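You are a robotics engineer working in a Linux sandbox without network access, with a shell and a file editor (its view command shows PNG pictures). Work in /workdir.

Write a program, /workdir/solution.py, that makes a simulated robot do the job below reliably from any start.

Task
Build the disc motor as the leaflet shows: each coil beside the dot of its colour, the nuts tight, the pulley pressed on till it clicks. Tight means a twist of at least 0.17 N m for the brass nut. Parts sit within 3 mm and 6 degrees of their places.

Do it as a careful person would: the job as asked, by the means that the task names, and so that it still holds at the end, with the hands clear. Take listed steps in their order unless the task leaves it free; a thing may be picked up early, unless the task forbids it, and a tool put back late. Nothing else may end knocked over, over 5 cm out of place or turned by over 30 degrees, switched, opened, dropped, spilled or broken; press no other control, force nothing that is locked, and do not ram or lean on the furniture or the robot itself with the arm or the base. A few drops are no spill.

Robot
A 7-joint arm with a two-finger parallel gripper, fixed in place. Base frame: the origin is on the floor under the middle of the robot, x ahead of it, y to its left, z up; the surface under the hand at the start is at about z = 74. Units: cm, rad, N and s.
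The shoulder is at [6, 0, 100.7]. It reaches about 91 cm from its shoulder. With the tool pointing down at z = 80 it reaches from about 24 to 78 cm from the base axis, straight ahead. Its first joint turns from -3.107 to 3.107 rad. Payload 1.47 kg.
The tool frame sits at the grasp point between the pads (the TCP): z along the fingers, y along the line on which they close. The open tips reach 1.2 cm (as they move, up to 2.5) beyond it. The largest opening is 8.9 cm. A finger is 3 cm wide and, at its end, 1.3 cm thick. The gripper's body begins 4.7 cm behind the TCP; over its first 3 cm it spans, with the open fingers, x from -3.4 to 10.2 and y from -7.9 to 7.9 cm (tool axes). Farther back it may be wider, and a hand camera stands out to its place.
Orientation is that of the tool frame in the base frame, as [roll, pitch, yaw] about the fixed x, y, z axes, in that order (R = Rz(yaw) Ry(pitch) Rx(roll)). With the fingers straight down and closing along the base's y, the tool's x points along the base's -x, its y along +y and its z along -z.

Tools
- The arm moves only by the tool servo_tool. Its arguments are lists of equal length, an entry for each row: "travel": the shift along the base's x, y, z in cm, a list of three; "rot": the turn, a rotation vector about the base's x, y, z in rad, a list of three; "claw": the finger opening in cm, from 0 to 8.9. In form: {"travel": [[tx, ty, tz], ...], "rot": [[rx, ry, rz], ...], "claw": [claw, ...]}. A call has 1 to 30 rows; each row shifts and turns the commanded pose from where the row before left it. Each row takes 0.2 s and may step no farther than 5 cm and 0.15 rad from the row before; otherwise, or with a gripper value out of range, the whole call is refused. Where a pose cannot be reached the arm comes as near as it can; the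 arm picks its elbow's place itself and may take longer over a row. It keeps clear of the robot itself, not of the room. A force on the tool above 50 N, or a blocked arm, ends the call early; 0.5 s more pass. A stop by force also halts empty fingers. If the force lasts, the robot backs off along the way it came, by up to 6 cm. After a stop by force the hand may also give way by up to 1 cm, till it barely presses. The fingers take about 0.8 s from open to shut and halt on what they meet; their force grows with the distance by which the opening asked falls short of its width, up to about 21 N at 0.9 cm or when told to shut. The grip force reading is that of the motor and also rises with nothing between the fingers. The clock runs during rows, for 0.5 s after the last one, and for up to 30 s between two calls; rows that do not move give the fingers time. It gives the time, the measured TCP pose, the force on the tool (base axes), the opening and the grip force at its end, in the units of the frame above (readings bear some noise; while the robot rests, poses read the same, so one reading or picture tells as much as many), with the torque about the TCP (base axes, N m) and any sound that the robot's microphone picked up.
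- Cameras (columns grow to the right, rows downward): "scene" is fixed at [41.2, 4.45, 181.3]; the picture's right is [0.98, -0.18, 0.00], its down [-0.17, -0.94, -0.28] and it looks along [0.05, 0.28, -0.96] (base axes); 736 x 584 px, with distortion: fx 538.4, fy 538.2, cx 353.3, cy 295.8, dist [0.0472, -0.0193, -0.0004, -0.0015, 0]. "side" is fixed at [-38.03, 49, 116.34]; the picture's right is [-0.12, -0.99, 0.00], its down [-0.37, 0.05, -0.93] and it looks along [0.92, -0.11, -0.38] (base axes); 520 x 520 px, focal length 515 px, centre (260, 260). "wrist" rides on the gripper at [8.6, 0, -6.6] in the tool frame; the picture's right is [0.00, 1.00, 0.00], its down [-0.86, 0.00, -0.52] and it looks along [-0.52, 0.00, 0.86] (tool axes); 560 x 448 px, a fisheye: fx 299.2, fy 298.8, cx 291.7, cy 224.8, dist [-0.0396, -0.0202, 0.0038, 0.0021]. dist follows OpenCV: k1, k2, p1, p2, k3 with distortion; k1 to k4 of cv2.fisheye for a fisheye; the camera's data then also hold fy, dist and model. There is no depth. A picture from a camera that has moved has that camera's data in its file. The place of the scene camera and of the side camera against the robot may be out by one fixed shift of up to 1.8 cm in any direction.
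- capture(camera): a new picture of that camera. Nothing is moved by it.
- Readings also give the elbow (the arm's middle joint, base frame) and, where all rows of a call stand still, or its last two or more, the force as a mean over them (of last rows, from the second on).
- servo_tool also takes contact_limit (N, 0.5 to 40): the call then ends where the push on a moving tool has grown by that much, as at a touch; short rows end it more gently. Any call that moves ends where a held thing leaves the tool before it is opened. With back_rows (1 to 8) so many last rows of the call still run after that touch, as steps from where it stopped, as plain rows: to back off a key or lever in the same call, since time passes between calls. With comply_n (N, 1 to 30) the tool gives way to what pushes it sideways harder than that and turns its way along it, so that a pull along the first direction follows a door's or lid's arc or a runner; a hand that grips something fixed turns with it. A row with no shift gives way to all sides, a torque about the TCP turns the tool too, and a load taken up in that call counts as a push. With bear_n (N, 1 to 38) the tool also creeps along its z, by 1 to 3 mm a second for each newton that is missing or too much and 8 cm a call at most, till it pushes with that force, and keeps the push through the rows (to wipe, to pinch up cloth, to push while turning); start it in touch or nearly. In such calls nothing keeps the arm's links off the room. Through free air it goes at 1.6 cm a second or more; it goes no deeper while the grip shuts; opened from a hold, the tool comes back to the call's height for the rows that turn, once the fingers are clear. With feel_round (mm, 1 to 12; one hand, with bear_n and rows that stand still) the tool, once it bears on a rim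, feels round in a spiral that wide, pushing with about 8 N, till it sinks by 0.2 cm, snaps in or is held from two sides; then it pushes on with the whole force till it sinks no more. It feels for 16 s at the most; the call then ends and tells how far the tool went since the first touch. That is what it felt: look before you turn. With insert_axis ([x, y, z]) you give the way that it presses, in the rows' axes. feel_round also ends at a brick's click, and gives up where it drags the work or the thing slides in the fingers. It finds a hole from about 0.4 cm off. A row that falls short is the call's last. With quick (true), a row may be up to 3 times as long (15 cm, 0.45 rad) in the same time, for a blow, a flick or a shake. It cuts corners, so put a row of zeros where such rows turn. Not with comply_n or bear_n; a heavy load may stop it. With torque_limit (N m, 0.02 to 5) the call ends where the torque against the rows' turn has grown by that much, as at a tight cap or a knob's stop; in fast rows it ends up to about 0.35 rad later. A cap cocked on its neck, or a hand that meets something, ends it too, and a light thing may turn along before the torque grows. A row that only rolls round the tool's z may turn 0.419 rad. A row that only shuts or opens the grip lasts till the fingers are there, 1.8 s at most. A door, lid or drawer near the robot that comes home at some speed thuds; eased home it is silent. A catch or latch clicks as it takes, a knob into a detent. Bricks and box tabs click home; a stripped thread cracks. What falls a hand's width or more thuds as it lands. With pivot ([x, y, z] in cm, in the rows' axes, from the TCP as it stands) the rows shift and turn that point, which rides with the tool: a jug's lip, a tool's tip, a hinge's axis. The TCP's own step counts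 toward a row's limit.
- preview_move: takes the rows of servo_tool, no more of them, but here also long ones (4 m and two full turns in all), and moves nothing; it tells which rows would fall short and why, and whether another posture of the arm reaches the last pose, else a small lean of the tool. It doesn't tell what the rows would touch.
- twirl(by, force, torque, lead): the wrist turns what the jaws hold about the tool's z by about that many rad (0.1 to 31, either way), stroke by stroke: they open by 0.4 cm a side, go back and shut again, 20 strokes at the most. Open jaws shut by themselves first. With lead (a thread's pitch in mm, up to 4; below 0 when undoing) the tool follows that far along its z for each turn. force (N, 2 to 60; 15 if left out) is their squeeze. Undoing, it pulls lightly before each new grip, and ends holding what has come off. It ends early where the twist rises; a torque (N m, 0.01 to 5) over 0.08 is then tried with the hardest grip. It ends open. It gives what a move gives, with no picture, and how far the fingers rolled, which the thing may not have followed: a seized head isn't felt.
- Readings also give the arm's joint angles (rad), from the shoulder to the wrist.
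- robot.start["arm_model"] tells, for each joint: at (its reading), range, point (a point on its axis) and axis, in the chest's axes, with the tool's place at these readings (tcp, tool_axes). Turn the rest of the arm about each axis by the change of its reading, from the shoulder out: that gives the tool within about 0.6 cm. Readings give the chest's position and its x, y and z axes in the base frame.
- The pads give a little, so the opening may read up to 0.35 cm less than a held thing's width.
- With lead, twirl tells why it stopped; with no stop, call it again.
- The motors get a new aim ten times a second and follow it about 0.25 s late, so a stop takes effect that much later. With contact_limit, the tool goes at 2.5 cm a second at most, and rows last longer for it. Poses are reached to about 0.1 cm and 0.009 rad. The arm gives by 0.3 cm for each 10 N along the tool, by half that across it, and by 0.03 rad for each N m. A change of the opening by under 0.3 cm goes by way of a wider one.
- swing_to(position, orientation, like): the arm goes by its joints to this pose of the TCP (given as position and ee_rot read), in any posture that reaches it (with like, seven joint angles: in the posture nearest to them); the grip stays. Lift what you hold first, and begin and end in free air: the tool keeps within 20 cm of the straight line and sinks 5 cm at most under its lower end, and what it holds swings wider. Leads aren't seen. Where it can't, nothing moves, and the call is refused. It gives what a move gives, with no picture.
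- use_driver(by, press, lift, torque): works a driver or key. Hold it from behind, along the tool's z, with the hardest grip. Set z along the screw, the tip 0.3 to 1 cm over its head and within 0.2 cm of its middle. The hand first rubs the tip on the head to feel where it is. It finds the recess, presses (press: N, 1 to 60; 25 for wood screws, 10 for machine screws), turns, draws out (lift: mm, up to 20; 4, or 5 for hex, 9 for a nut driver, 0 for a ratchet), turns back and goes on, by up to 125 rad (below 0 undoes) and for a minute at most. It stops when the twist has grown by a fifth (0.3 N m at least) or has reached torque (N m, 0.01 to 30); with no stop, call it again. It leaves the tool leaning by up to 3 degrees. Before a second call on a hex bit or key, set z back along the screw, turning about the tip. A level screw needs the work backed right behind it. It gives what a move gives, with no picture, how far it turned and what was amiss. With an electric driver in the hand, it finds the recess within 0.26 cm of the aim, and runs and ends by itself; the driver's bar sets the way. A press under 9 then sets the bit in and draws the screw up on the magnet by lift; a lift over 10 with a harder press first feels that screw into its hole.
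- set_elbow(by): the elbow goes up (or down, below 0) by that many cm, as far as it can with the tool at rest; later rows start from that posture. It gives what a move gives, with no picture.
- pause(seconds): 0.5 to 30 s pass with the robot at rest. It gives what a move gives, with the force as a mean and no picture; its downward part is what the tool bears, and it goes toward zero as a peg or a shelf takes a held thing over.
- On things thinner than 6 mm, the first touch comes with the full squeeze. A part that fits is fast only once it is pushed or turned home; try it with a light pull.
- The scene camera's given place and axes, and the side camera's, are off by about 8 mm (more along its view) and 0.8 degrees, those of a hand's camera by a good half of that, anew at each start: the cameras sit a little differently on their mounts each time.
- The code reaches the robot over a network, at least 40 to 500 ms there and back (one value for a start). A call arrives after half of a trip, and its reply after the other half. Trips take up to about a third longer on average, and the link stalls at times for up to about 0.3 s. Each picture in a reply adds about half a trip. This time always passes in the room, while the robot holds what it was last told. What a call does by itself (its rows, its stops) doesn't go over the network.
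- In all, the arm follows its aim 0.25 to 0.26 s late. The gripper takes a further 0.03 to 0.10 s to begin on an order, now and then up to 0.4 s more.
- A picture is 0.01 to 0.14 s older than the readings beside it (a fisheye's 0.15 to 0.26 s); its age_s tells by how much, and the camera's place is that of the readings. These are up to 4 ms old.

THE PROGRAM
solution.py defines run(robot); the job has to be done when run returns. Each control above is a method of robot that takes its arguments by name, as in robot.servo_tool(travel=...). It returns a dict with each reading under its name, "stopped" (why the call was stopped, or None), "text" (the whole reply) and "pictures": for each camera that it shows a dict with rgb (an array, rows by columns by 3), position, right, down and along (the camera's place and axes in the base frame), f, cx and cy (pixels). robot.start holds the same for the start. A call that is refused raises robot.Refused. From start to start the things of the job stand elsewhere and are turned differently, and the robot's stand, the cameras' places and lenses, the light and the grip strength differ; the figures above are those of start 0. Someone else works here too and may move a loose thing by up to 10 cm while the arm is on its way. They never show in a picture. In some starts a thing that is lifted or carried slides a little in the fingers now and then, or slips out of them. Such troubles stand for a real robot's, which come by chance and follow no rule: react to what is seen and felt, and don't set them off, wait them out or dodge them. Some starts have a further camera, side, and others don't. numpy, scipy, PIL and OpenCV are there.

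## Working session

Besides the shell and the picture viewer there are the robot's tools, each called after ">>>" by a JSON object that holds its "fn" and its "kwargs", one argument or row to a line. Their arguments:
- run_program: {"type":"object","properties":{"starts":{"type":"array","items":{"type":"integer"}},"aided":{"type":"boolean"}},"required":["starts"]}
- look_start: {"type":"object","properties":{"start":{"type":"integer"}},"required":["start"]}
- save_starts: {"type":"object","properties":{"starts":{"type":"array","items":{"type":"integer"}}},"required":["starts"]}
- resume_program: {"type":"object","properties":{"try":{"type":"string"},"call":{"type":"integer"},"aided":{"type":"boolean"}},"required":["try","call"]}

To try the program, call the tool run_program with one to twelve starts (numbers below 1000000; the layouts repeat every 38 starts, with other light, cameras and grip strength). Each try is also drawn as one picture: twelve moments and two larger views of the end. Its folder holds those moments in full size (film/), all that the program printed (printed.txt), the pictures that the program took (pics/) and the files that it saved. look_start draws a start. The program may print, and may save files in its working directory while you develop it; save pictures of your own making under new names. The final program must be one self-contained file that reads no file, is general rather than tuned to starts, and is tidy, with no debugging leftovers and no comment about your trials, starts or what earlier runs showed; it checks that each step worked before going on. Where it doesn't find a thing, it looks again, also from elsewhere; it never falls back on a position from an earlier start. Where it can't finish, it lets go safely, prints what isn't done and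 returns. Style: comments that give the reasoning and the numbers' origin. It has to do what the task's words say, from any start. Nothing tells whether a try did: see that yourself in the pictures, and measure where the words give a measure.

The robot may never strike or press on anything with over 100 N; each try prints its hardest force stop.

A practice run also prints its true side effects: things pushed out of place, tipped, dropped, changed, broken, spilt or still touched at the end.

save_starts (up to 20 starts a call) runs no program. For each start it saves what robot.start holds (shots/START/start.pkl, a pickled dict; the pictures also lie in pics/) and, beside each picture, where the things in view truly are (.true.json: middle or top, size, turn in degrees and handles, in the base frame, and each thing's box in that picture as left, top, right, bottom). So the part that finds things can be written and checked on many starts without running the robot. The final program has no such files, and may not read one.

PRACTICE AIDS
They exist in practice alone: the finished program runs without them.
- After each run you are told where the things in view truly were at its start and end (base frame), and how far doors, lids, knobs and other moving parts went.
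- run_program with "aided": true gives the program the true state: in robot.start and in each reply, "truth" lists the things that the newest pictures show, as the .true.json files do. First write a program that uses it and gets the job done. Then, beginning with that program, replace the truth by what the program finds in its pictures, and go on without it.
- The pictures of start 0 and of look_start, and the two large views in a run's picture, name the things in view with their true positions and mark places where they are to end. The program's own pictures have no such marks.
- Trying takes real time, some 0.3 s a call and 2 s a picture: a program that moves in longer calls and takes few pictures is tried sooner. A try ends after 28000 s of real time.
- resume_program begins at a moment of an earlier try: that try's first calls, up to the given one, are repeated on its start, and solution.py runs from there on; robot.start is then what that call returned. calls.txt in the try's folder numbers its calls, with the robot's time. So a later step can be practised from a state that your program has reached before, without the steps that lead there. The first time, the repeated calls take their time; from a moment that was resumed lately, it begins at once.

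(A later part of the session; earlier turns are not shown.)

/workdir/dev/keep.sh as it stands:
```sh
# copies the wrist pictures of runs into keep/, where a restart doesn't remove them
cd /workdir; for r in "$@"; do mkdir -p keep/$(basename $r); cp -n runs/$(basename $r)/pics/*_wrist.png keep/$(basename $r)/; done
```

View /workdir/v/a.png

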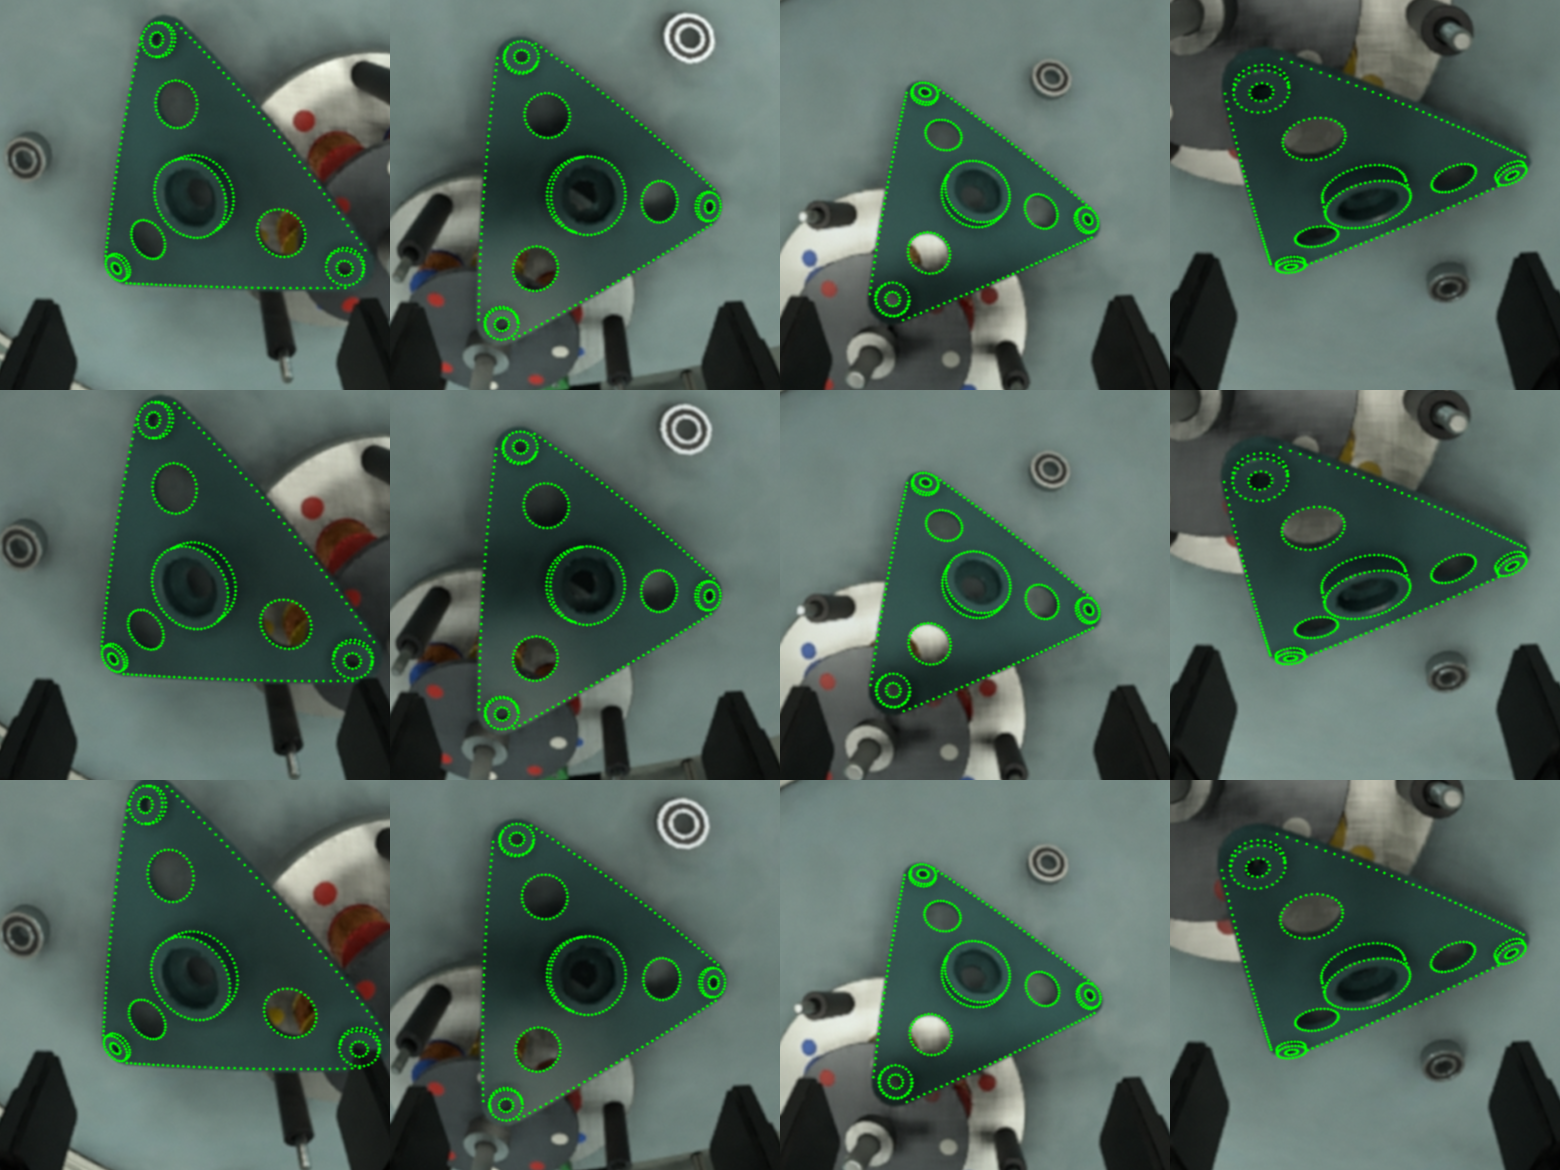

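>>> {"fn": "run_program", "kwargs": {
  "starts": [2,36,101,118,133,147,162,176]
}}

```text
start 2: the program ran to its end; ended at 728 s after 412 calls; force stops 0; side effects: none; picture: runs/024_start2/film.png
truly, at the start (base frame, cm): stator plate middle [49.8, 22.3, 78.5], turned -43.0 degrees; red pole coil middle [24.5, 27.0, 75.2], turned -123.0 degrees; yellow pole coil middle [30.1, 23.9, 75.2], turned -101.0 degrees; blue pole coil middle [29.4, 44.4, 75.2], turned -84.0 degrees; red pole coil middle [39.7, 37.1, 75.2], turned -12.0 degrees; yellow pole coil middle [29.2, 35.3, 75.2], turned 18.0 degrees; blue pole coil middle [18.1, 38.0, 75.2], turned 163.0 degrees; ball bearing middle [59.5, 41.0, 74.6], turned -60.0 degrees; ball bearing middle [34.2, 17.4, 74.6], turned -95.0 degrees; motor shaft middle [46.8, 45.1, 78.2], turned -45.0 degrees; rotor disc middle [57.7, 3.0, 75.0], turned -49.0 degrees; spacer sleeve middle [24.3, 59.3, 76.6], turned -39.0 degrees; spacer sleeve middle [45.9, 40.4, 76.6], turned -130.0 degrees; spacer sleeve middle [27.8, 62.3, 76.6], turned -168.0 degrees; bearing plate middle [76.7, 11.8, 74.6], turned -56.0 degrees; brass nut middle [66.0, -7.0, 75.0], turned 45.0 degrees
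truly, at the end (base frame, cm): stator plate middle [49.8, 22.3, 78.5], turned -43.0 degrees; red pole coil middle [46.6, 25.3, 77.0], turned 177.0 degrees; yellow pole coil middle [54.1, 23.6, 77.0], turned -162.0 degrees; blue pole coil middle [50.9, 26.5, 77.0], turned -158.0 degrees; red pole coil middle [53.1, 19.3, 77.0], turned -106.0 degrees; yellow pole coil middle [45.6, 21.0, 77.0], turned 61.0 degrees; blue pole coil middle [48.8, 18.1, 77.0], turned 79.0 degrees; ball bearing middle [59.5, 41.0, 74.6], turned -60.0 degrees; ball bearing middle [49.8, 22.3, 76.4], turned -100.0 degrees; motor shaft middle [49.8, 22.3, 80.0], turned 131.0 degrees; rotor disc middle [49.8, 22.3, 79.6], turned -25.0 degrees; spacer sleeve middle [24.3, 59.3, 76.6], turned -39.0 degrees; spacer sleeve middle [45.9, 40.4, 76.6], turned -130.0 degrees; spacer sleeve middle [27.8, 62.3, 76.6], turned -168.0 degrees; bearing plate middle [76.7, 11.8, 74.6], turned -56.0 degrees; brass nut middle [66.0, -7.0, 75.0], turned 45.0 degrees
coil: the coil is not where it was
shaft: TEST DROP
Not done: sleeve, sleeve, sleeve, bearing plate, upper bearing, nut, nut, nut, pulley

start 36: the program ran to its end; ended at 507 s after 295 calls; force stops 0; side effects: none; picture: runs/024_start36/film.png
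truly, at the start (base frame, cm): stator plate middle [47.9, 27.4, 78.5], turned 125.0 degrees; red pole coil middle [30.1, 30.8, 75.2], turned 172.0 degrees; yellow pole coil middle [25.9, 37.2, 75.2], turned 169.0 degrees; blue pole coil middle [19.8, 40.2, 75.2], turned 167.0 degrees; red pole coil middle [38.7, 40.2, 75.2], turned 43.0 degrees; yellow pole coil middle [31.7, 42.0, 75.2], turned -45.0 degrees; blue pole coil middle [21.5, 56.4, 75.2], turned 68.0 degrees; ball bearing middle [43.6, 48.9, 74.6], turned -56.0 degrees; ball bearing middle [66.7, 23.7, 74.6], turned 82.0 degrees; motor shaft middle [50.4, 48.6, 78.2], turned -45.0 degrees; rotor disc middle [62.0, 7.9, 75.0], turned -51.0 degrees; spacer sleeve middle [53.7, 45.7, 76.6], turned -109.0 degrees; spacer sleeve middle [54.7, 40.4, 76.6], turned 16.0 degrees; spacer sleeve middle [65.9, 40.0, 76.6], turned -108.0 degrees; bearing plate middle [77.4, 15.9, 74.6], turned -40.0 degrees; brass nut middle [68.7, 1.0, 75.0], turned 140.0 degrees
truly, at the end (base frame, cm): stator plate middle [47.9, 27.4, 78.5], turned 125.0 degrees; red pole coil middle [50.5, 23.8, 77.0], turned 90.0 degrees; yellow pole coil middle [52.4, 27.8, 77.0], turned -162.0 degrees; blue pole coil middle [46.1, 23.4, 77.0], turned 75.0 degrees; red pole coil middle [45.4, 30.9, 77.0], turned -93.0 degrees; yellow pole coil middle [43.6, 27.0, 77.0], turned -70.0 degrees; blue pole coil middle [49.8, 31.4, 77.0], turned 149.0 degrees; ball bearing middle [43.6, 48.9, 74.6], turned -56.0 degrees; ball bearing middle [48.0, 27.4, 76.4], turned 95.0 degrees; motor shaft middle [48.0, 27.4, 80.0], turned -59.0 degrees; rotor disc middle [48.0, 27.3, 79.6], turned -23.0 degrees; spacer sleeve middle [53.7, 45.7, 76.6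], turned -109.0 degrees; spacer sleeve middle [54.7, 40.4, 76.6], turned 16.0 degrees; spacer sleeve middle [65.9, 40.0, 76.6], turned -108.0 degrees; bearing plate middle [77.4, 15.9, 74.6], turned -40.0 degrees; brass nut middle [68.7, 1.0, 75.0], turned 140.0 degrees
coil: the coil slipped out of the fingers
Not done: sleeve, sleeve, sleeve, bearing plate, upper bearing, nut, nut, nut, pulley

start 101: the program ran to its end; ended at 2093 s after 1201 calls; force stops 0; side effects: none; picture: runs/024_start101/film.png
truly, at the start (base frame, cm): stator plate middle [56.0, 27.9, 78.5], turned -41.0 degrees; red pole coil middle [36.9, 33.6, 75.2], turned -54.0 degrees; yellow pole coil middle [30.3, 36.7, 75.2], turned 144.0 degrees; blue pole coil middle [27.6, 44.7, 75.2], turned 32.0 degrees; red pole coil middle [39.4, 38.8, 75.2], turned -58.0 degrees; yellow pole coil middle [35.5, 43.1, 75.2], turned 63.0 degrees; blue pole coil middle [42.6, 54.2, 75.2], turned 154.0 degrees; ball bearing middle [45.8, 46.2, 74.6], turned -177.0 degrees; ball bearing middle [62.9, 39.9, 74.6], turned 115.0 degrees; motor shaft middle [53.9, 52.2, 78.2], turned -45.0 degrees; rotor disc middle [71.0, 11.8, 75.0], turned -46.0 degrees; spacer sleeve middle [39.7, 62.9, 76.6], turned 128.0 degrees; spacer sleeve middle [45.1, 35.5, 76.6], turned -162.0 degrees; spacer sleeve middle [48.6, 50.6, 76.6], turned -31.0 degrees; bearing plate middle [91.7, 18.1, 74.6], turned -33.0 degrees; brass nut middle [76.7, 5.0, 75.0], turned -22.0 degrees
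truly, at the end (base frame, cm): stator plate middle [56.1, 27.9, 78.5], turned -41.0 degrees; red pole coil middle [52.8, 30.8, 77.0], turned -112.0 degrees; yellow pole coil middle [52.0, 26.5, 77.0], turned 14.0 degrees; blue pole coil middle [55.3, 23.6, 77.0], turned -40.0 degrees; red pole coil middle [59.3, 25.0, 77.0], turned -48.0 degrees; yellow pole coil middle [60.3, 29.3, 77.0], turned 53.0 degrees; blue pole coil middle [57.0, 32.2, 77.0], turned 123.0 degrees; ball bearing middle [56.1, 27.9, 82.0], turned 165.0 degrees; ball bearing middle [56.1, 27.9, 76.4], turned 130.0 degrees; motor shaft middle [56.1, 27.8, 80.0], turned -75.0 degrees; rotor disc middle [56.1, 27.8, 79.6], turned -27.0 degrees; spacer sleeve middle [58.7, 20.4, 78.4], turned -20.0 degrees; spacer sleeve middle [61.3, 34.0, 78.4], turned -154.0 degrees; spacer sleeve middle [48.2, 29.4, 78.4], turned -93.0 degrees; bearing plate middle [57.5, 29.4, 81.6], turned -41.0 degrees; brass nut middle [61.3, 33.9, 82.7], turned -149.0 degrees
lower bearing: the bearing is not where it was
shaft: the shaft slipped out of the fingers
nut: the nut slipped out of the fingers
nut: the nut is not where it was
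nut: the nut is not where it was
nut: the nut is not where it was
nut: the nut is not where it was
nut: the nut is not where it was
nut: the nut is not where it was
The motor is built.

start 118: the program ran to its end; ended at 1254 s after 682 calls; force stops 0; side effects: none; picture: runs/024_start118/film.png
truly, at the start (base frame, cm): stator plate middle [49.0, 37.3, 78.5], turned -48.0 degrees; red pole coil middle [30.0, 37.1, 75.2], turned 11.0 degrees; yellow pole coil middle [38.3, 50.1, 75.2], turned -56.0 degrees; blue pole coil middle [15.0, 52.2, 75.2], turned -103.0 degrees; red pole coil middle [34.2, 42.4, 75.2], turned 104.0 degrees; yellow pole coil middle [22.6, 50.1, 75.2], turned -16.0 degrees; blue pole coil middle [28.9, 56.3, 75.2], turned 75.0 degrees; ball bearing middle [38.5, 62.3, 74.6], turned -118.0 degrees; ball bearing middle [42.7, 22.5, 74.6], turned 151.0 degrees; motor shaft middle [46.8, 59.2, 78.2], turned -45.0 degrees; rotor disc middle [57.2, 19.9, 75.0], turned -37.0 degrees; spacer sleeve middle [46.2, 74.7, 76.6], turned -131.0 degrees; spacer sleeve middle [48.4, 55.7, 76.6], turned 78.0 degrees; spacer sleeve middle [52.8, 53.7, 76.6], turned -42.0 degrees; bearing plate middle [74.0, 28.4, 74.6], turned -54.0 degrees; brass nut middle [60.5, 8.5, 75.0], turned -132.0 degrees
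truly, at the end (base frame, cm): stator plate middle [49.0, 37.3, 78.5], turned -48.0 degrees; red pole coil middle [46.2, 40.6, 77.0], turned -61.0 degrees; yellow pole coil middle [53.3, 38.2, 77.0], turned -57.0 degrees; blue pole coil middle [47.6, 33.1, 77.0], turned 163.0 degrees; red pole coil middle [51.9, 34.0, 77.0], turned 6.0 degrees; yellow pole coil middle [44.7, 36.4, 77.0], turned 16.0 degrees; blue pole coil middle [50.5, 41.5, 77.0], turned -10.0 degrees; ball bearing middle [49.1, 37.4, 82.0], turned -142.0 degrees; ball bearing middle [49.1, 37.4, 76.4], turned 160.0 degrees; motor shaft middle [49.0, 37.3, 80.0], turned -59.0 degrees; rotor disc middle [49.0, 37.3, 79.6], turned -18.0 degrees; spacer sleeve middle [50.6, 29.5, 78.4], turned -133.0 degrees; spacer sleeve middle [41.4, 39.8, 78.4], turned 13.0 degrees; spacer sleeve middle [55.0, 42.6, 78.4], turned -24.0 degrees; bearing plate middle [50.6, 38.7, 81.6], turned -49.0 degrees; brass nut middle [55.0, 42.6, 82.7], turned 34.0 degrees
nut: the nut slipped out of the fingers
The motor is built.

start 133: the program ran to its end; ended at 1102 s after 604 calls; force stops 0; side effects: none; picture: runs/024_start133/film.png
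truly, at the start (base frame, cm): stator plate middle [55.7, 39.9, 78.5], turned -69.0 degrees; red pole coil middle [34.0, 39.6, 75.2], turned -52.0 degrees; yellow pole coil middle [31.3, 33.1, 75.2], turned -101.0 degrees; blue pole coil middle [18.2, 49.0, 75.2], turned -151.0 degrees; red pole coil middle [42.4, 50.4, 75.2], turned -62.0 degrees; yellow pole coil middle [27.0, 42.7, 75.2], turned 112.0 degrees; blue pole coil middle [23.5, 55.7, 75.2], turned -152.0 degrees; ball bearing middle [30.1, 48.7, 74.6], turned -171.0 degrees; ball bearing middle [41.5, 30.5, 74.6], turned 86.0 degrees; motor shaft middle [50.4, 55.7, 78.2], turned -45.0 degrees; rotor disc middle [59.0, 14.4, 75.0], turned -38.0 degrees; spacer sleeve middle [36.4, 46.5, 76.6], turned -139.0 degrees; spacer sleeve middle [28.7, 62.3, 76.6], turned -65.0 degrees; spacer sleeve middle [53.1, 60.9, 76.6], turned -38.0 degrees; bearing plate middle [79.4, 25.5, 74.6], turned 52.0 degrees; brass nut middle [66.1, 0.3, 75.0], turned -46.0 degrees
truly, at the end (base frame, cm): stator plate middle [53.3, 38.2, 78.5], turned -74.0 degrees; red pole coil middle [52.2, 42.4, 77.0], turned 32.0 degrees; yellow pole coil middle [57.6, 37.1, 77.0], turned -135.0 degrees; blue pole coil middle [50.3, 35.1, 77.0], turned 95.0 degrees; red pole coil middle [54.5, 34.0, 77.0], turned -63.0 degrees; yellow pole coil middle [49.1, 39.3, 77.0], turned 134.0 degrees; blue pole coil middle [56.4, 41.4, 77.0], turned -91.0 degrees; ball bearing middle [53.4, 38.2, 82.0], turned 165.0 degrees; ball bearing middle [53.4, 38.2, 76.4], turned 77.0 degrees; motor shaft middle [53.4, 38.2, 80.0], turned -57.0 degrees; rotor disc middle [53.4, 38.2, 79.6], turned -13.0 degrees; spacer sleeve middle [61.1, 40.4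, 78.4], turned -176.0 degrees; spacer sleeve middle [51.4, 30.4, 78.4], turned -58.0 degrees; spacer sleeve middle [47.6, 43.7, 78.4], turned 68.0 degrees; bearing plate middle [51.9, 39.6, 81.6], turned 46.0 degrees; brass nut middle [61.0, 40.3, 82.7], turned 123.0 degrees
coil: the coil is not where it was
The motor is built.

start 147: the program ran to its end; ended at 4850 s after 2240 calls; force stops 0; side effects: none; picture: runs/024_start147/film.png
truly, at the start (base frame, cm): stator plate middle [62.1, 39.9, 78.5], turned -138.0 degrees; red pole coil middle [44.6, 34.8, 75.2], turned -9.0 degrees; yellow pole coil middle [29.6, 36.9, 75.2], turned 49.0 degrees; blue pole coil middle [23.1, 47.5, 75.2], turned -22.0 degrees; red pole coil middle [42.7, 46.3, 75.2], turned 5.0 degrees; yellow pole coil middle [35.1, 49.5, 75.2], turned -34.0 degrees; blue pole coil middle [33.2, 58.3, 75.2], turned -110.0 degrees; ball bearing middle [53.4, 50.7, 74.6], turned -138.0 degrees; ball bearing middle [36.3, 35.1, 74.6], turned 110.0 degrees; motor shaft middle [50.4, 55.7, 78.2], turned -45.0 degrees; rotor disc middle [58.5, 17.5, 75.0], turned -62.0 degrees; spacer sleeve middle [39.6, 62.5, 76.6], turned -93.0 degrees; spacer sleeve middle [48.1, 26.8, 76.6], turned 48.0 degrees; spacer sleeve middle [36.2, 54.7, 76.6], turned -48.0 degrees; bearing plate middle [82.4, 28.4, 74.6], turned 111.0 degrees; brass nut middle [66.7, 7.2, 75.0], turned -55.0 degrees
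truly, at the end (base frame, cm): stator plate middle [57.2, 34.8, 78.5], turned -138.0 degrees; red pole coil middle [53.9, 31.9, 77.0], turned 17.0 degrees; yellow pole coil middle [56.2, 39.1, 77.0], turned -124.0 degrees; blue pole coil middle [53.0, 36.2, 77.0], turned -20.0 degrees; red pole coil middle [60.4, 37.8, 77.0], turned -123.0 degrees; yellow pole coil middle [58.2, 30.5, 77.0], turned 39.0 degrees; blue pole coil middle [61.4, 33.5, 77.0], turned 164.0 degrees; ball bearing middle [57.2, 34.8, 76.4], turned -151.0 degrees; ball bearing middle [57.2, 34.9, 82.0], turned 95.0 degrees; motor shaft middle [57.2, 34.8, 80.0], turned -62.0 degrees; rotor disc middle [57.2, 34.8, 79.6], turned -45.0 degrees; spacer sleeve middle [49.4, 33.1, 78.4], turned -144.0 degrees; spacer sleeve middle [62.6, 28.9, 78.4], turned 43.0 degrees; spacer sleeve middle [59.6, 42.5, 78.4], turned -44.0 degrees; bearing plate middle [55.3, 34.4, 81.6], turned 102.0 degrees; brass nut middle [59.6, 42.4, 82.7], turned 112.0 degrees
coil: the coil slipped out of the fingers
bearing plate: the plate slipped out of the fingers
nut: the nut slipped out of the fingers
nut: no nut was found
nut: the nut is not where it was
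nut: the nut is not where it was
nut: no nut was found
nut: no nut was found
nut: no nut was found
nut: no nut was found
nut: no nut was found
nut: no nut was found
nut: no nut was found
nut: no nut was found
Not done: nut, pulley

start 162: the program ran to its end; ended at 1156 s after 517 calls; force stops 0; side effects: none; picture: runs/024_start162/film.png
truly, at the start (base frame, cm): stator plate middle [49.8, 29.4, 78.5], turned -44.0 degrees; red pole coil middle [28.6, 37.3, 75.2], turned -118.0 degrees; yellow pole coil middle [19.9, 42.1, 75.2], turned 36.0 degrees; blue pole coil middle [18.4, 54.5, 75.2], turned -31.0 degrees; red pole coil middle [38.5, 38.2, 75.2], turned -43.0 degrees; yellow pole coil middle [32.0, 48.6, 75.2], turned -95.0 degrees; blue pole coil middle [15.6, 47.1, 75.2], turned -68.0 degrees; ball bearing middle [39.8, 21.5, 74.6], turned -131.0 degrees; ball bearing middle [33.0, 60.7, 74.6], turned 12.0 degrees; motor shaft middle [46.8, 52.2, 78.2], turned -45.0 degrees; rotor disc middle [59.7, 10.5, 75.0], turned -53.0 degrees; spacer sleeve middle [63.6, 42.8, 76.6], turned -114.0 degrees; spacer sleeve middle [19.6, 65.9, 76.6], turned -18.0 degrees; spacer sleeve middle [44.0, 45.7, 76.6], turned 1.0 degrees; bearing plate middle [75.8, 20.2, 74.6], turned -45.0 degrees; brass nut middle [67.2, 0.6, 75.0], turned 145.0 degrees
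truly, at the end (base frame, cm): stator plate middle [49.8, 29.4, 78.5], turned -44.0 degrees; red pole coil middle [46.6, 32.5, 77.0], turned 171.0 degrees; yellow pole coil middle [45.6, 28.2, 77.0], turned 68.0 degrees; blue pole coil middle [48.8, 25.1, 77.0], turned -120.0 degrees; red pole coil middle [52.9, 26.4, 77.0], turned -12.0 degrees; yellow pole coil middle [54.0, 30.7, 77.0], turned -107.0 degrees; blue pole coil middle [50.8, 33.6, 77.0], turned -170.0 degrees; ball bearing middle [49.7, 29.4, 76.4], turned -130.0 degrees; ball bearing middle [49.7, 29.4, 82.0], turned -15.0 degrees; motor shaft middle [49.7, 29.4, 80.0], turned -64.0 degrees; rotor disc middle [49.8, 29.4, 79.6], turned -31.0 degrees; spacer sleeve middle [42.0, 31.3, 78.4], turned 2.0 degrees; spacer sleeve middle [52.1, 21.7, 78.4], turned -166.0 degrees; spacer sleeve middle [55.3, 35.2, 78.4], turned -5.0 degrees; bearing plate middle [51.2, 30.9, 81.6], turned -44.0 degrees; brass nut middle [55.3, 35.2, 82.7], turned -49.0 degrees
The motor is built.

start 176: the program ran to its end; ended at 1262 s after 710 calls; force stops 0; side effects: none; picture: runs/024_start176/film.png
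truly, at the start (base frame, cm): stator plate middle [47.6, 31.6, 78.5], turned -47.0 degrees; red pole coil middle [29.8, 33.7, 75.2], turned 22.0 degrees; yellow pole coil middle [20.2, 40.9, 75.2], turned -71.0 degrees; blue pole coil middle [9.6, 52.3, 75.2], turned -146.0 degrees; red pole coil middle [24.6, 36.7, 75.2], turned 114.0 degrees; yellow pole coil middle [39.7, 49.2, 75.2], turned -46.0 degrees; blue pole coil middle [20.0, 50.3, 75.2], turned 55.0 degrees; ball bearing middle [36.3, 54.1, 74.6], turned 47.0 degrees; ball bearing middle [26.8, 47.3, 74.6], turned 4.0 degrees; motor shaft middle [46.8, 52.2, 78.2], turned -45.0 degrees; rotor disc middle [56.7, 12.7, 75.0], turned -40.0 degrees; spacer sleeve middle [47.9, 62.2, 76.6], turned -18.0 degrees; spacer sleeve middle [54.4, 67.2, 76.6], turned 163.0 degrees; spacer sleeve middle [33.6, 37.5, 76.6], turned 19.0 degrees; bearing plate middle [71.6, 23.2, 74.6], turned -45.0 degrees; brass nut middle [60.6, 0.7, 75.0], turned -159.0 degrees
truly, at the end (base frame, cm): stator plate middle [47.6, 31.6, 78.5], turned -47.0 degrees; red pole coil middle [50.6, 28.4, 77.0], turned -61.0 degrees; yellow pole coil middle [43.2, 30.7, 77.0], turned -42.0 degrees; blue pole coil middle [46.3, 27.4, 77.0], turned 110.0 degrees; red pole coil middle [44.6, 34.8, 77.0], turned 178.0 degrees; yellow pole coil middle [51.9, 32.6, 77.0], turned -63.0 degrees; blue pole coil middle [48.9, 35.8, 77.0], turned -31.0 degrees; ball bearing middle [47.6, 31.6, 76.4], turned 17.0 degrees; ball bearing middle [47.6, 31.7, 82.0], turned -25.0 degrees; motor shaft middle [47.6, 31.6, 80.0], turned -59.0 degrees; rotor disc middle [47.6, 31.6, 79.6], turned -16.0 degrees; spacer sleeve middle [39.9, 34.0, 78.4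], turned 75.0 degrees; spacer sleeve middle [49.4, 23.9, 78.4], turned -170.0 degrees; spacer sleeve middle [53.5, 37.1, 78.4], turned 3.0 degrees; bearing plate middle [49.1, 33.0, 81.6], turned -47.0 degrees; brass nut middle [39.9, 34.0, 82.7], turned 22.0 degrees
lower bearing: the bearing slipped out of the fingers
nut: the nut slipped out of the fingers
The motor is built.
```

```bash
cd /workdir; bash dev/keep.sh runs/024_*; for s in 101 147; do echo == $s; grep -n 'TROUBLE\|SEAT nut\|EXAMINED\|^plan nut\|SET DOWN\|hover nut\|^HUNT\|^convinc\|^look' runs/024_start$s/log.txt | awk '/^[0-9]+:look/{l=$2;next}{print "L" l, $0}' | sed -n '/SEAT nut/,$p' | cut -c1-230 | head -64; done
```

```text
== 101
L112 800:SEAT nut None
L112 801:plan nut [3.66, 5.0, array([76.68,  5.03, 77.39,  0.07,  0.  ]), 2.5, 3.9]
L113 809:hover nut 0.6 0.56 [-0.03 -0.03  0.  ]
L114 818:TROUBLE the nut slipped out of the fingers at 864.6
L125 861:HUNT nut None [(0.85, 0.646, array([73. , 19.3, 75. ])), (0.13, 0.039, array([50.3, 25.7, 79.2])), (0.05, 0.032, array([61.8, 19.3, 75. ])), (0.03, 0.014, array([64.2, 34.5, 75. ])), (0.03, 0.009, array([49.5, 24.9, 84. ]
L129 886:EXAMINED nut 0.29  [72.71 19.06 75.36] lean 159.75
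L129 887:convincing? 0.8 0.8485726 44.41
L129 888:SEAT nut None
L129 889:plan nut [8.32, 0.73, array([73.35, 18.7 , 76.73, -0.51,  0.  ]), 2.5, 3.9]
L130 897:hover nut 0.13 0.11 [ 0.36 -0.01  0.  ]
L130 898:TROUBLE the nut is not where it was at 962.9
L141 941:HUNT nut None [(0.85, 0.849, array([73. , 18.9, 75. ])), (0.13, 0.026, array([50.3, 25.7, 79.2])), (0.05, 0.025, array([61.8, 19.3, 75. ])), (0.03, 0.008, array([64.2, 34.5, 75. ])), (0.03, 0.006, array([49.1, 24.9, 85.6]
L145 966:EXAMINED nut 0.32  [72.88 19.16 74.85] lean 10.87
L145 967:convincing? 0.88 0.83766115 41.18
L145 968:SEAT nut None
L145 969:plan nut [6.41, 0.73, array([72.94, 19.68, 76.88,  1.45,  0.  ]), 2.5, 3.9]
L146 977:hover nut 0.27 0.19 [0.11 0.7  0.  ]
L147 984:SET DOWN nut [68.41 14.16 74.  ] (0, 0.1020329765409076)
L148 995:plan nut [3.66, 3.62, array([68.43, 14.12, 77.39,  0.22,  0.  ]), 2.5, 3.9]
L149 1003:hover nut 0.34 0.08 [ 0.51 -0.6   0.  ]
L149 1004:TROUBLE the nut is not where it was at 1082.5
L160 1047:HUNT nut None [(0.86, 0.854, array([68.2, 13.3, 75. ])), (0.04, 0.03, array([61.8, 19.3, 75. ])), (0.12, 0.028, array([50.3, 25.7, 79.6])), (0.03, 0.008, array([49.1, 24.9, 85.6])), (0.02, 0.006, array([64.2, 34.5, 75. ]
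L164 1072:EXAMINED nut 0.3  [68.1  13.33 75.39] lean 162.02
L164 1073:convincing? 0.82 0.839092 47.34
L164 1074:SEAT nut None
L164 1075:plan nut [8.29, 0.73, array([68.65, 13.8 , 76.74,  0.7 ,  0.  ]), 2.5, 3.9]
L165 1083:hover nut 0.15 0.08 [0.62 0.24 0.  ]
L165 1084:TROUBLE the nut is not where it was at 1177.2
L176 1127:HUNT nut None [(0.86, 0.858, array([68.2, 13.3, 75. ])), (0.05, 0.031, array([61.8, 19.3, 75. ])), (0.12, 0.027, array([50.3, 25.7, 79.2])), (0.04, 0.008, array([49.1, 24.9, 85.6])), (0.02, 0.006, array([64.2, 34.5, 75. 
L180 1152:EXAMINED nut 0.31  [68.15 13.28 74.72] lean 16.5
L180 1153:convincing? 0.86 0.85107476 38.85
L180 1154:SEAT nut None
L180 1155:plan nut [6.48, 0.73, array([68.36, 13.45, 76.86,  0.67, -0.2 ]), 2.5, 3.9]
L181 1163:hover nut 0.25 0.21 [0.46 0.26 0.  ]
L182 1170:SET DOWN nut [68.41 14.16 74.  ] (0, 0.08675386863308843)
L183 1181:plan nut [3.66, 3.67, array([68.5 , 14.17, 77.39,  0.22,  0.  ]), 2.5, 3.9]
L184 1189:hover nut 0.3 0.05 [0.4  0.95 0.  ]
L184 1190:TROUBLE the nut is not where it was at 1298.0
L195 1233:HUNT nut None [(0.84, 0.833, array([68.6, 15.3, 75. ])), (0.05, 0.032, array([61.8, 19.3, 75. ])), (0.12, 0.03, array([50.3, 25.7, 79.2])), (0.03, 0.008, array([49.5, 24.9, 84. ])), (0.03, 0.007, array([64.2, 34.5, 75. ]
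L199 1258:EXAMINED nut 0.29  [68.61 14.97 75.22] lean 156.3
L199 1259:convincing? 0.82 0.8421416 46.68
L199 1260:SEAT nut None
L199 1261:plan nut [8.4, 0.73, array([69.03, 15.6 , 76.61,  0.99,  0.  ]), 2.5, 3.9]
L200 1269:hover nut 0.15 0.13 [0.34 0.48 0.  ]
L200 1270:TROUBLE the nut is not where it was at 1393.8
L211 1313:HUNT nut None [(0.84, 0.84, array([68.6, 15.3, 75. ])), (0.05, 0.032, array([61.8, 19.3, 75. ])), (0.13, 0.031, array([50.3, 25.7, 79.2])), (0.03, 0.008, array([49.5, 24.9, 84. ])), (0.03, 0.007, array([64.2, 34.5, 75. ]
L215 1338:EXAMINED nut 0.3  [68.62 15.05 75.41] lean 164.91
L215 1339:convincing? 0.83 0.8470322 49.2
L215 1340:SEAT nut None
L215 1341:plan nut [8.26, 0.73, array([69.52, 15.2 , 76.61,  0.17,  0.  ]), 2.5, 3.9]
L216 1349:hover nut 0.21 0.19 [0.45 0.22 0.  ]
L216 1350:TROUBLE the nut is not where it was at 1492.6
L227 1393:HUNT nut None [(0.84, 0.832, array([68.6, 14.9, 75. ])), (0.04, 0.029, array([61.8, 19.3, 75. ])), (0.12, 0.028, array([50.3, 25.7, 79.2])), (0.03, 0.007, array([49.1, 24.9, 85.6])), (0.02, 0.006, array([64.2, 34.5, 75. 
L231 1418:EXAMINED nut 0.29  [68.59 15.07 75.41] lean 165.24
L231 1419:convincing? 0.81 0.8322314 45.3
L231 1420:SEAT nut None
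L231 1421:plan nut [8.26, 0.73, array([69.46, 15.31, 76.61,  0.27,  0.  ]), 2.5, 3.9]
L232 1429:hover nut 0.22 0.17 [0.63 0.18 0.  ]
L233 1436:SET DOWN nut [61.06 10.2  74.  ] (1.5707963267948966, 1.0596841094388605)
L238 1477:EXAMINED nut 0.7  [61.33 10.27 74.99] lean 0.0
L238 1478:convincing? 1.95 0.69003713 153.76
L238 1479:plan nut [3.66, 2.88, array([61.33, 10.27, 77.39,  0.18,  0.  ]), 2.5, 3.9]
L239 1487:hover nut 0.62 0.47 [-0.08  0.    0.  ]
L242 1538:SEAT nut None
== 147
L119 845:SEAT nut None
L119 846:plan nut [3.64, 1.49, array([69.18, 12.38, 77.38,  0.34,  0.  ]), 2.5, 3.9]
L120 855:hover nut 0.57 0.53 [-0.02 -0.02  0.  ]
L123 906:SEAT nut None
L123 907:plan nut [3.66, 5.0, array([66.71,  7.19, 77.38,  0.12,  0.  ]), 2.5, 3.9]
L124 916:hover nut 0.59 0.58 [-0.02  0.03  0.  ]
L127 968:SEAT nut None
L127 969:plan nut [3.66, 5.0, array([76.9 , -3.91, 77.38, -0.06,  0.  ]), 2.5, 3.9]
L128 977:hover nut 0.6 0.41 [-0.07 -0.01  0.  ]
L129 986:TROUBLE the nut slipped out of the fingers at 1294.7
L140 1027:HUNT nut None [(0.47, 0.295, array([69.8, 13.2, 75. ])), (0.09, 0.059, array([58.6, 27.8, 76.4])), (0.03, 0.023, array([66.2, 29.2, 75. ])), (0.03, 0.015, array([58.2, 29. , 79.2])), (0.04, 0.015, array([67.4, 35.6, 75. 
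L144 1052:EXAMINED nut 0.14  [70.1  13.6  74.99] lean 0.0
L144 1053:convincing? 0.39 0.6924395 -17.39
L148 1078:EXAMINED nut 0.15  [70.11 13.57 74.99] lean 0.0
L148 1079:convincing? 0.42 0.7090366 -13.93
L152 1102:convincing? 0.07 0.0 -56.47
L152 1104:convincing? 0.04 0.0 -62.59
L152 1106:convincing? -0.04 0.0 -72.95
L152 1107:HUNT nut None [(0.03, 0.023, array([62.6, 29. , 84.4])), (0.03, 0.023, array([66.2, 29.2, 75. ])), (0.47, 0.018, array([69.8, 13.2, 75. ])), (0.04, 0.015, array([67.4, 35.6, 75. ])), (0.06, 0.014, array([64.6, 42. , 75. 
L156 1132:EXAMINED nut 0.35 twin [62.57 28.88 83.57] lean 177.53
L164 1179:EXAMINED nut 0.19  [58.93 27.55 74.48] lean 73.09
L164 1180:convincing? 0.53 0.23667987 1.74
L164 1182:EXAMINED nut 0.05  [64.59 26.53 75.23] lean 84.97
L164 1183:convincing? 0.14 0.06441161 -46.0
L164 1184:TROUBLE no nut was found at 1597.2
L175 1225:HUNT nut None [(0.1, 0.064, array([58.6, 27.8, 76.4])), (0.52, 0.051, array([ 77. , -13.2,  75. ])), (0.51, 0.042, array([ 79.8, -16. ,  75. ])), (0.85, 0.034, array([69.8, 13.6, 75. ])), (0.06, 0.014, array([65. , 41.2,
L179 1250:EXAMINED nut 0.23  [59.46 28.02 74.79] lean 89.23
L179 1251:convincing? 0.63 0.20079423 3.33
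L183 1276:EXAMINED nut 0.26  [ 79.42 -15.76  75.12] lean 86.52
L183 1277:convincing? 0.74 0.3755959 29.97
L183 1279:EXAMINED nut 0.34  [ 78.24 -13.89  74.91] lean 75.57
L183 1280:convincing? 0.95 0.41169462 62.33
L187 1303:convincing? -0.01 0.0 -65.42
L187 1305:convincing? 0.01 0.0 -66.56
L187 1307:convincing? -0.09 0.0 -78.62
L187 1308:HUNT nut None [(0.51, 0.042, array([ 79.8, -16. ,  75. ])), (0.85, 0.034, array([69.8, 13.6, 75. ])), (0.06, 0.014, array([65. , 41.2, 75. ])), (0.18, 0.013, array([94.2, -9.2, 75. ])), (0.52, 0.013, array([ 77. , -13.2,
L191 1333:EXAMINED nut 0.33  [ 78.12 -13.88  74.93] lean 80.88
L191 1334:convincing? 0.9 0.4250048 54.54
L195 1358:EXAMINED nut 0.22  [69.98 13.35 74.99] lean 0.0
L195 1359:convincing? 0.6 0.78896713 6.8
L195 1360:SEAT nut None
L195 1361:plan nut [3.66, 5.0, array([69.98, 13.35, 77.38,  0.21,  0.  ]), 2.5, 3.9]
L196 1369:hover nut 0.25 0.23 [0.58 0.18 0.  ]
L196 1370:TROUBLE the nut is not where it was at 1898.2
L207 1411:HUNT nut None [(0.48, 0.03, array([69.8, 13.2, 75. ])), (0.06, 0.009, array([64.6, 41.6, 75. ])), (0.04, 0.009, array([67.4, 35.6, 75. ])), (0.03, 0.008, array([58.1, 29. , 79.2])), (0.05, 0.007, array([54.5, 40.2, 79.2]
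L211 1436:EXAMINED nut 0.19  [70.11 13.47 74.99] lean 0.0
L211 1437:convincing? 0.53 0.7520995 -0.6
L219 1482:EXAMINED nut -0.03  [56.89 39.45 75.31] lean 82.71
L219 1483:convincing? -0.08 0.14442202 -2.15
L219 1485:EXAMINED nut 0.39  [62.88 41.38 74.5 ] lean 72.11
L219 1486:convincing? 1.1 0.06533596 28.52
L223 1510:convincing? 0.06 0.0 -60.48
L223 1512:convincing? -0.0 0.0 -68.01
L223 1514:convincing? -0.04 0.0 -72.77
L223 1515:HUNT nut None [(0.04, 0.009, array([67.4, 35.6, 75. ])), (0.48, 0.007, array([69.8, 13.2, 75. ])), (0.02, 0.006, array([64.1, 28.2, 80.8])), (0.01, 0.004, array([58.5, 27.8, 81.2])), (0.01, 0.004, array([58.5, 27.8, 85.6
L231 1563:EXAMINED nut 0.23  [69.95 13.32 74.99] lean 0.0
L231 1564:convincing? 0.64 0.7874577 11.79
L231 1565:SEAT nut None
L231 1566:plan nut [3.66, 5.0, array([69.95, 13.32, 77.38,  0.21,  0.  ]), 2.5, 3.9]
L232 1574:hover nut 0.26 0.2 [0.57 0.17 0.  ]
L232 1575:TROUBLE the nut is not where it was at 2210.8
L243 1616:HUNT nut None [(0.03, 0.009, array([58.1, 29. , 79.2])), (0.49, 0.008, array([69.8, 13.6, 75. ])), (0.1, 0.008, array([58.5, 27.8, 76.4])), (0.06, 0.007, array([55.3, 41.8, 76.4])), (0.05, 0.007, array([54.5, 40.2, 79.2]
L247 1641:EXAMINED nut 0.05  [59.45 27.14 75.47] lean 95.58
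L247 1642:convincing? 0.13 0.17511593 -27.73
```

```bash
cd /workdir; ls runs | tail -20; wc -l src/*.py solution.py; cat dev/show.py dev/cases.py dev/t37.py
```

```text
022_start27
022_start4
022_start5
022_start9
023_start1
023_start11
023_start2
023_start27
023_start32
023_start35
023_start36
023_start37
024_start101
024_start118
024_start133
024_start147
024_start162
024_start176
024_start2
024_start36
    57 src/a_head.py
     5 src/a_log.py
   152 src/b_shapes.py
   262 src/c_vision.py
   379 src/c_vision2.py
   236 src/d_arm.py
   892 src/e_job.py
     4 src/f_test.py
  1987 solution.py
  3974 total
"""dev/show.py run look,look,.. [x y z box]: montage of looks (cropped round a point if given)"""
from data import *
D=looks(sys.argv[1]);ns=[int(n) for n in sys.argv[2].split(',')]
if len(sys.argv)>3:
    p=[float(x) for x in sys.argv[3:6]];box=int(sys.argv[6]) if len(sys.argv)>6 else 160
    ims=[crop(vw(D[n]),p,box,max(1,400//box)) for n in ns]
else: ims=[cv2.imread(D[n]['file']) for n in ns]
mont(ims,2 if len(sys.argv)<=3 else 4,'/workdir/v/a.png')
from data import *
import re
def cases(run):
    """(kind, centre, look numbers) of every locate call"""
    out=[];last=[]
    for l in open(f'/workdir/runs/{run}/log.txt'):
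        if l.startswith('look '): last.append(int(l.split()[1]))
        if l.startswith('locate '):
            out.append((l.split()[1],np.array(re.search(r'\[([^\]]*)\]',l).group(1).split(),float),last[-4:]))
    return out
from cases import *
import data
run='023_start32';L=looks(run);ims=[]
for kind,c,ls in cases(run):
    if kind!='plate': continue
    V=[vw(L[n]) for n in ls];th=V[0].things;t0=time.time();t=locate(kind,None,c,V,th,th[0].position[2],[]);r=[round(t.score,2)];p0=t.pose
    for _ in range(1): r.append(round(fit(t,V,th,ANY_WAY,(6,4,3,2,1.5)),2))
    print(round(time.time()-t0),r,t.middle,t.pose[:3,2],flush=True);ims+=[draw(v,[Thing('plate',p0)],th,box=300,S=1.3,mask=False) for v in V]
    if len(ims)>=12: break
mont(ims,4,'/workdir/v/a.png')
```

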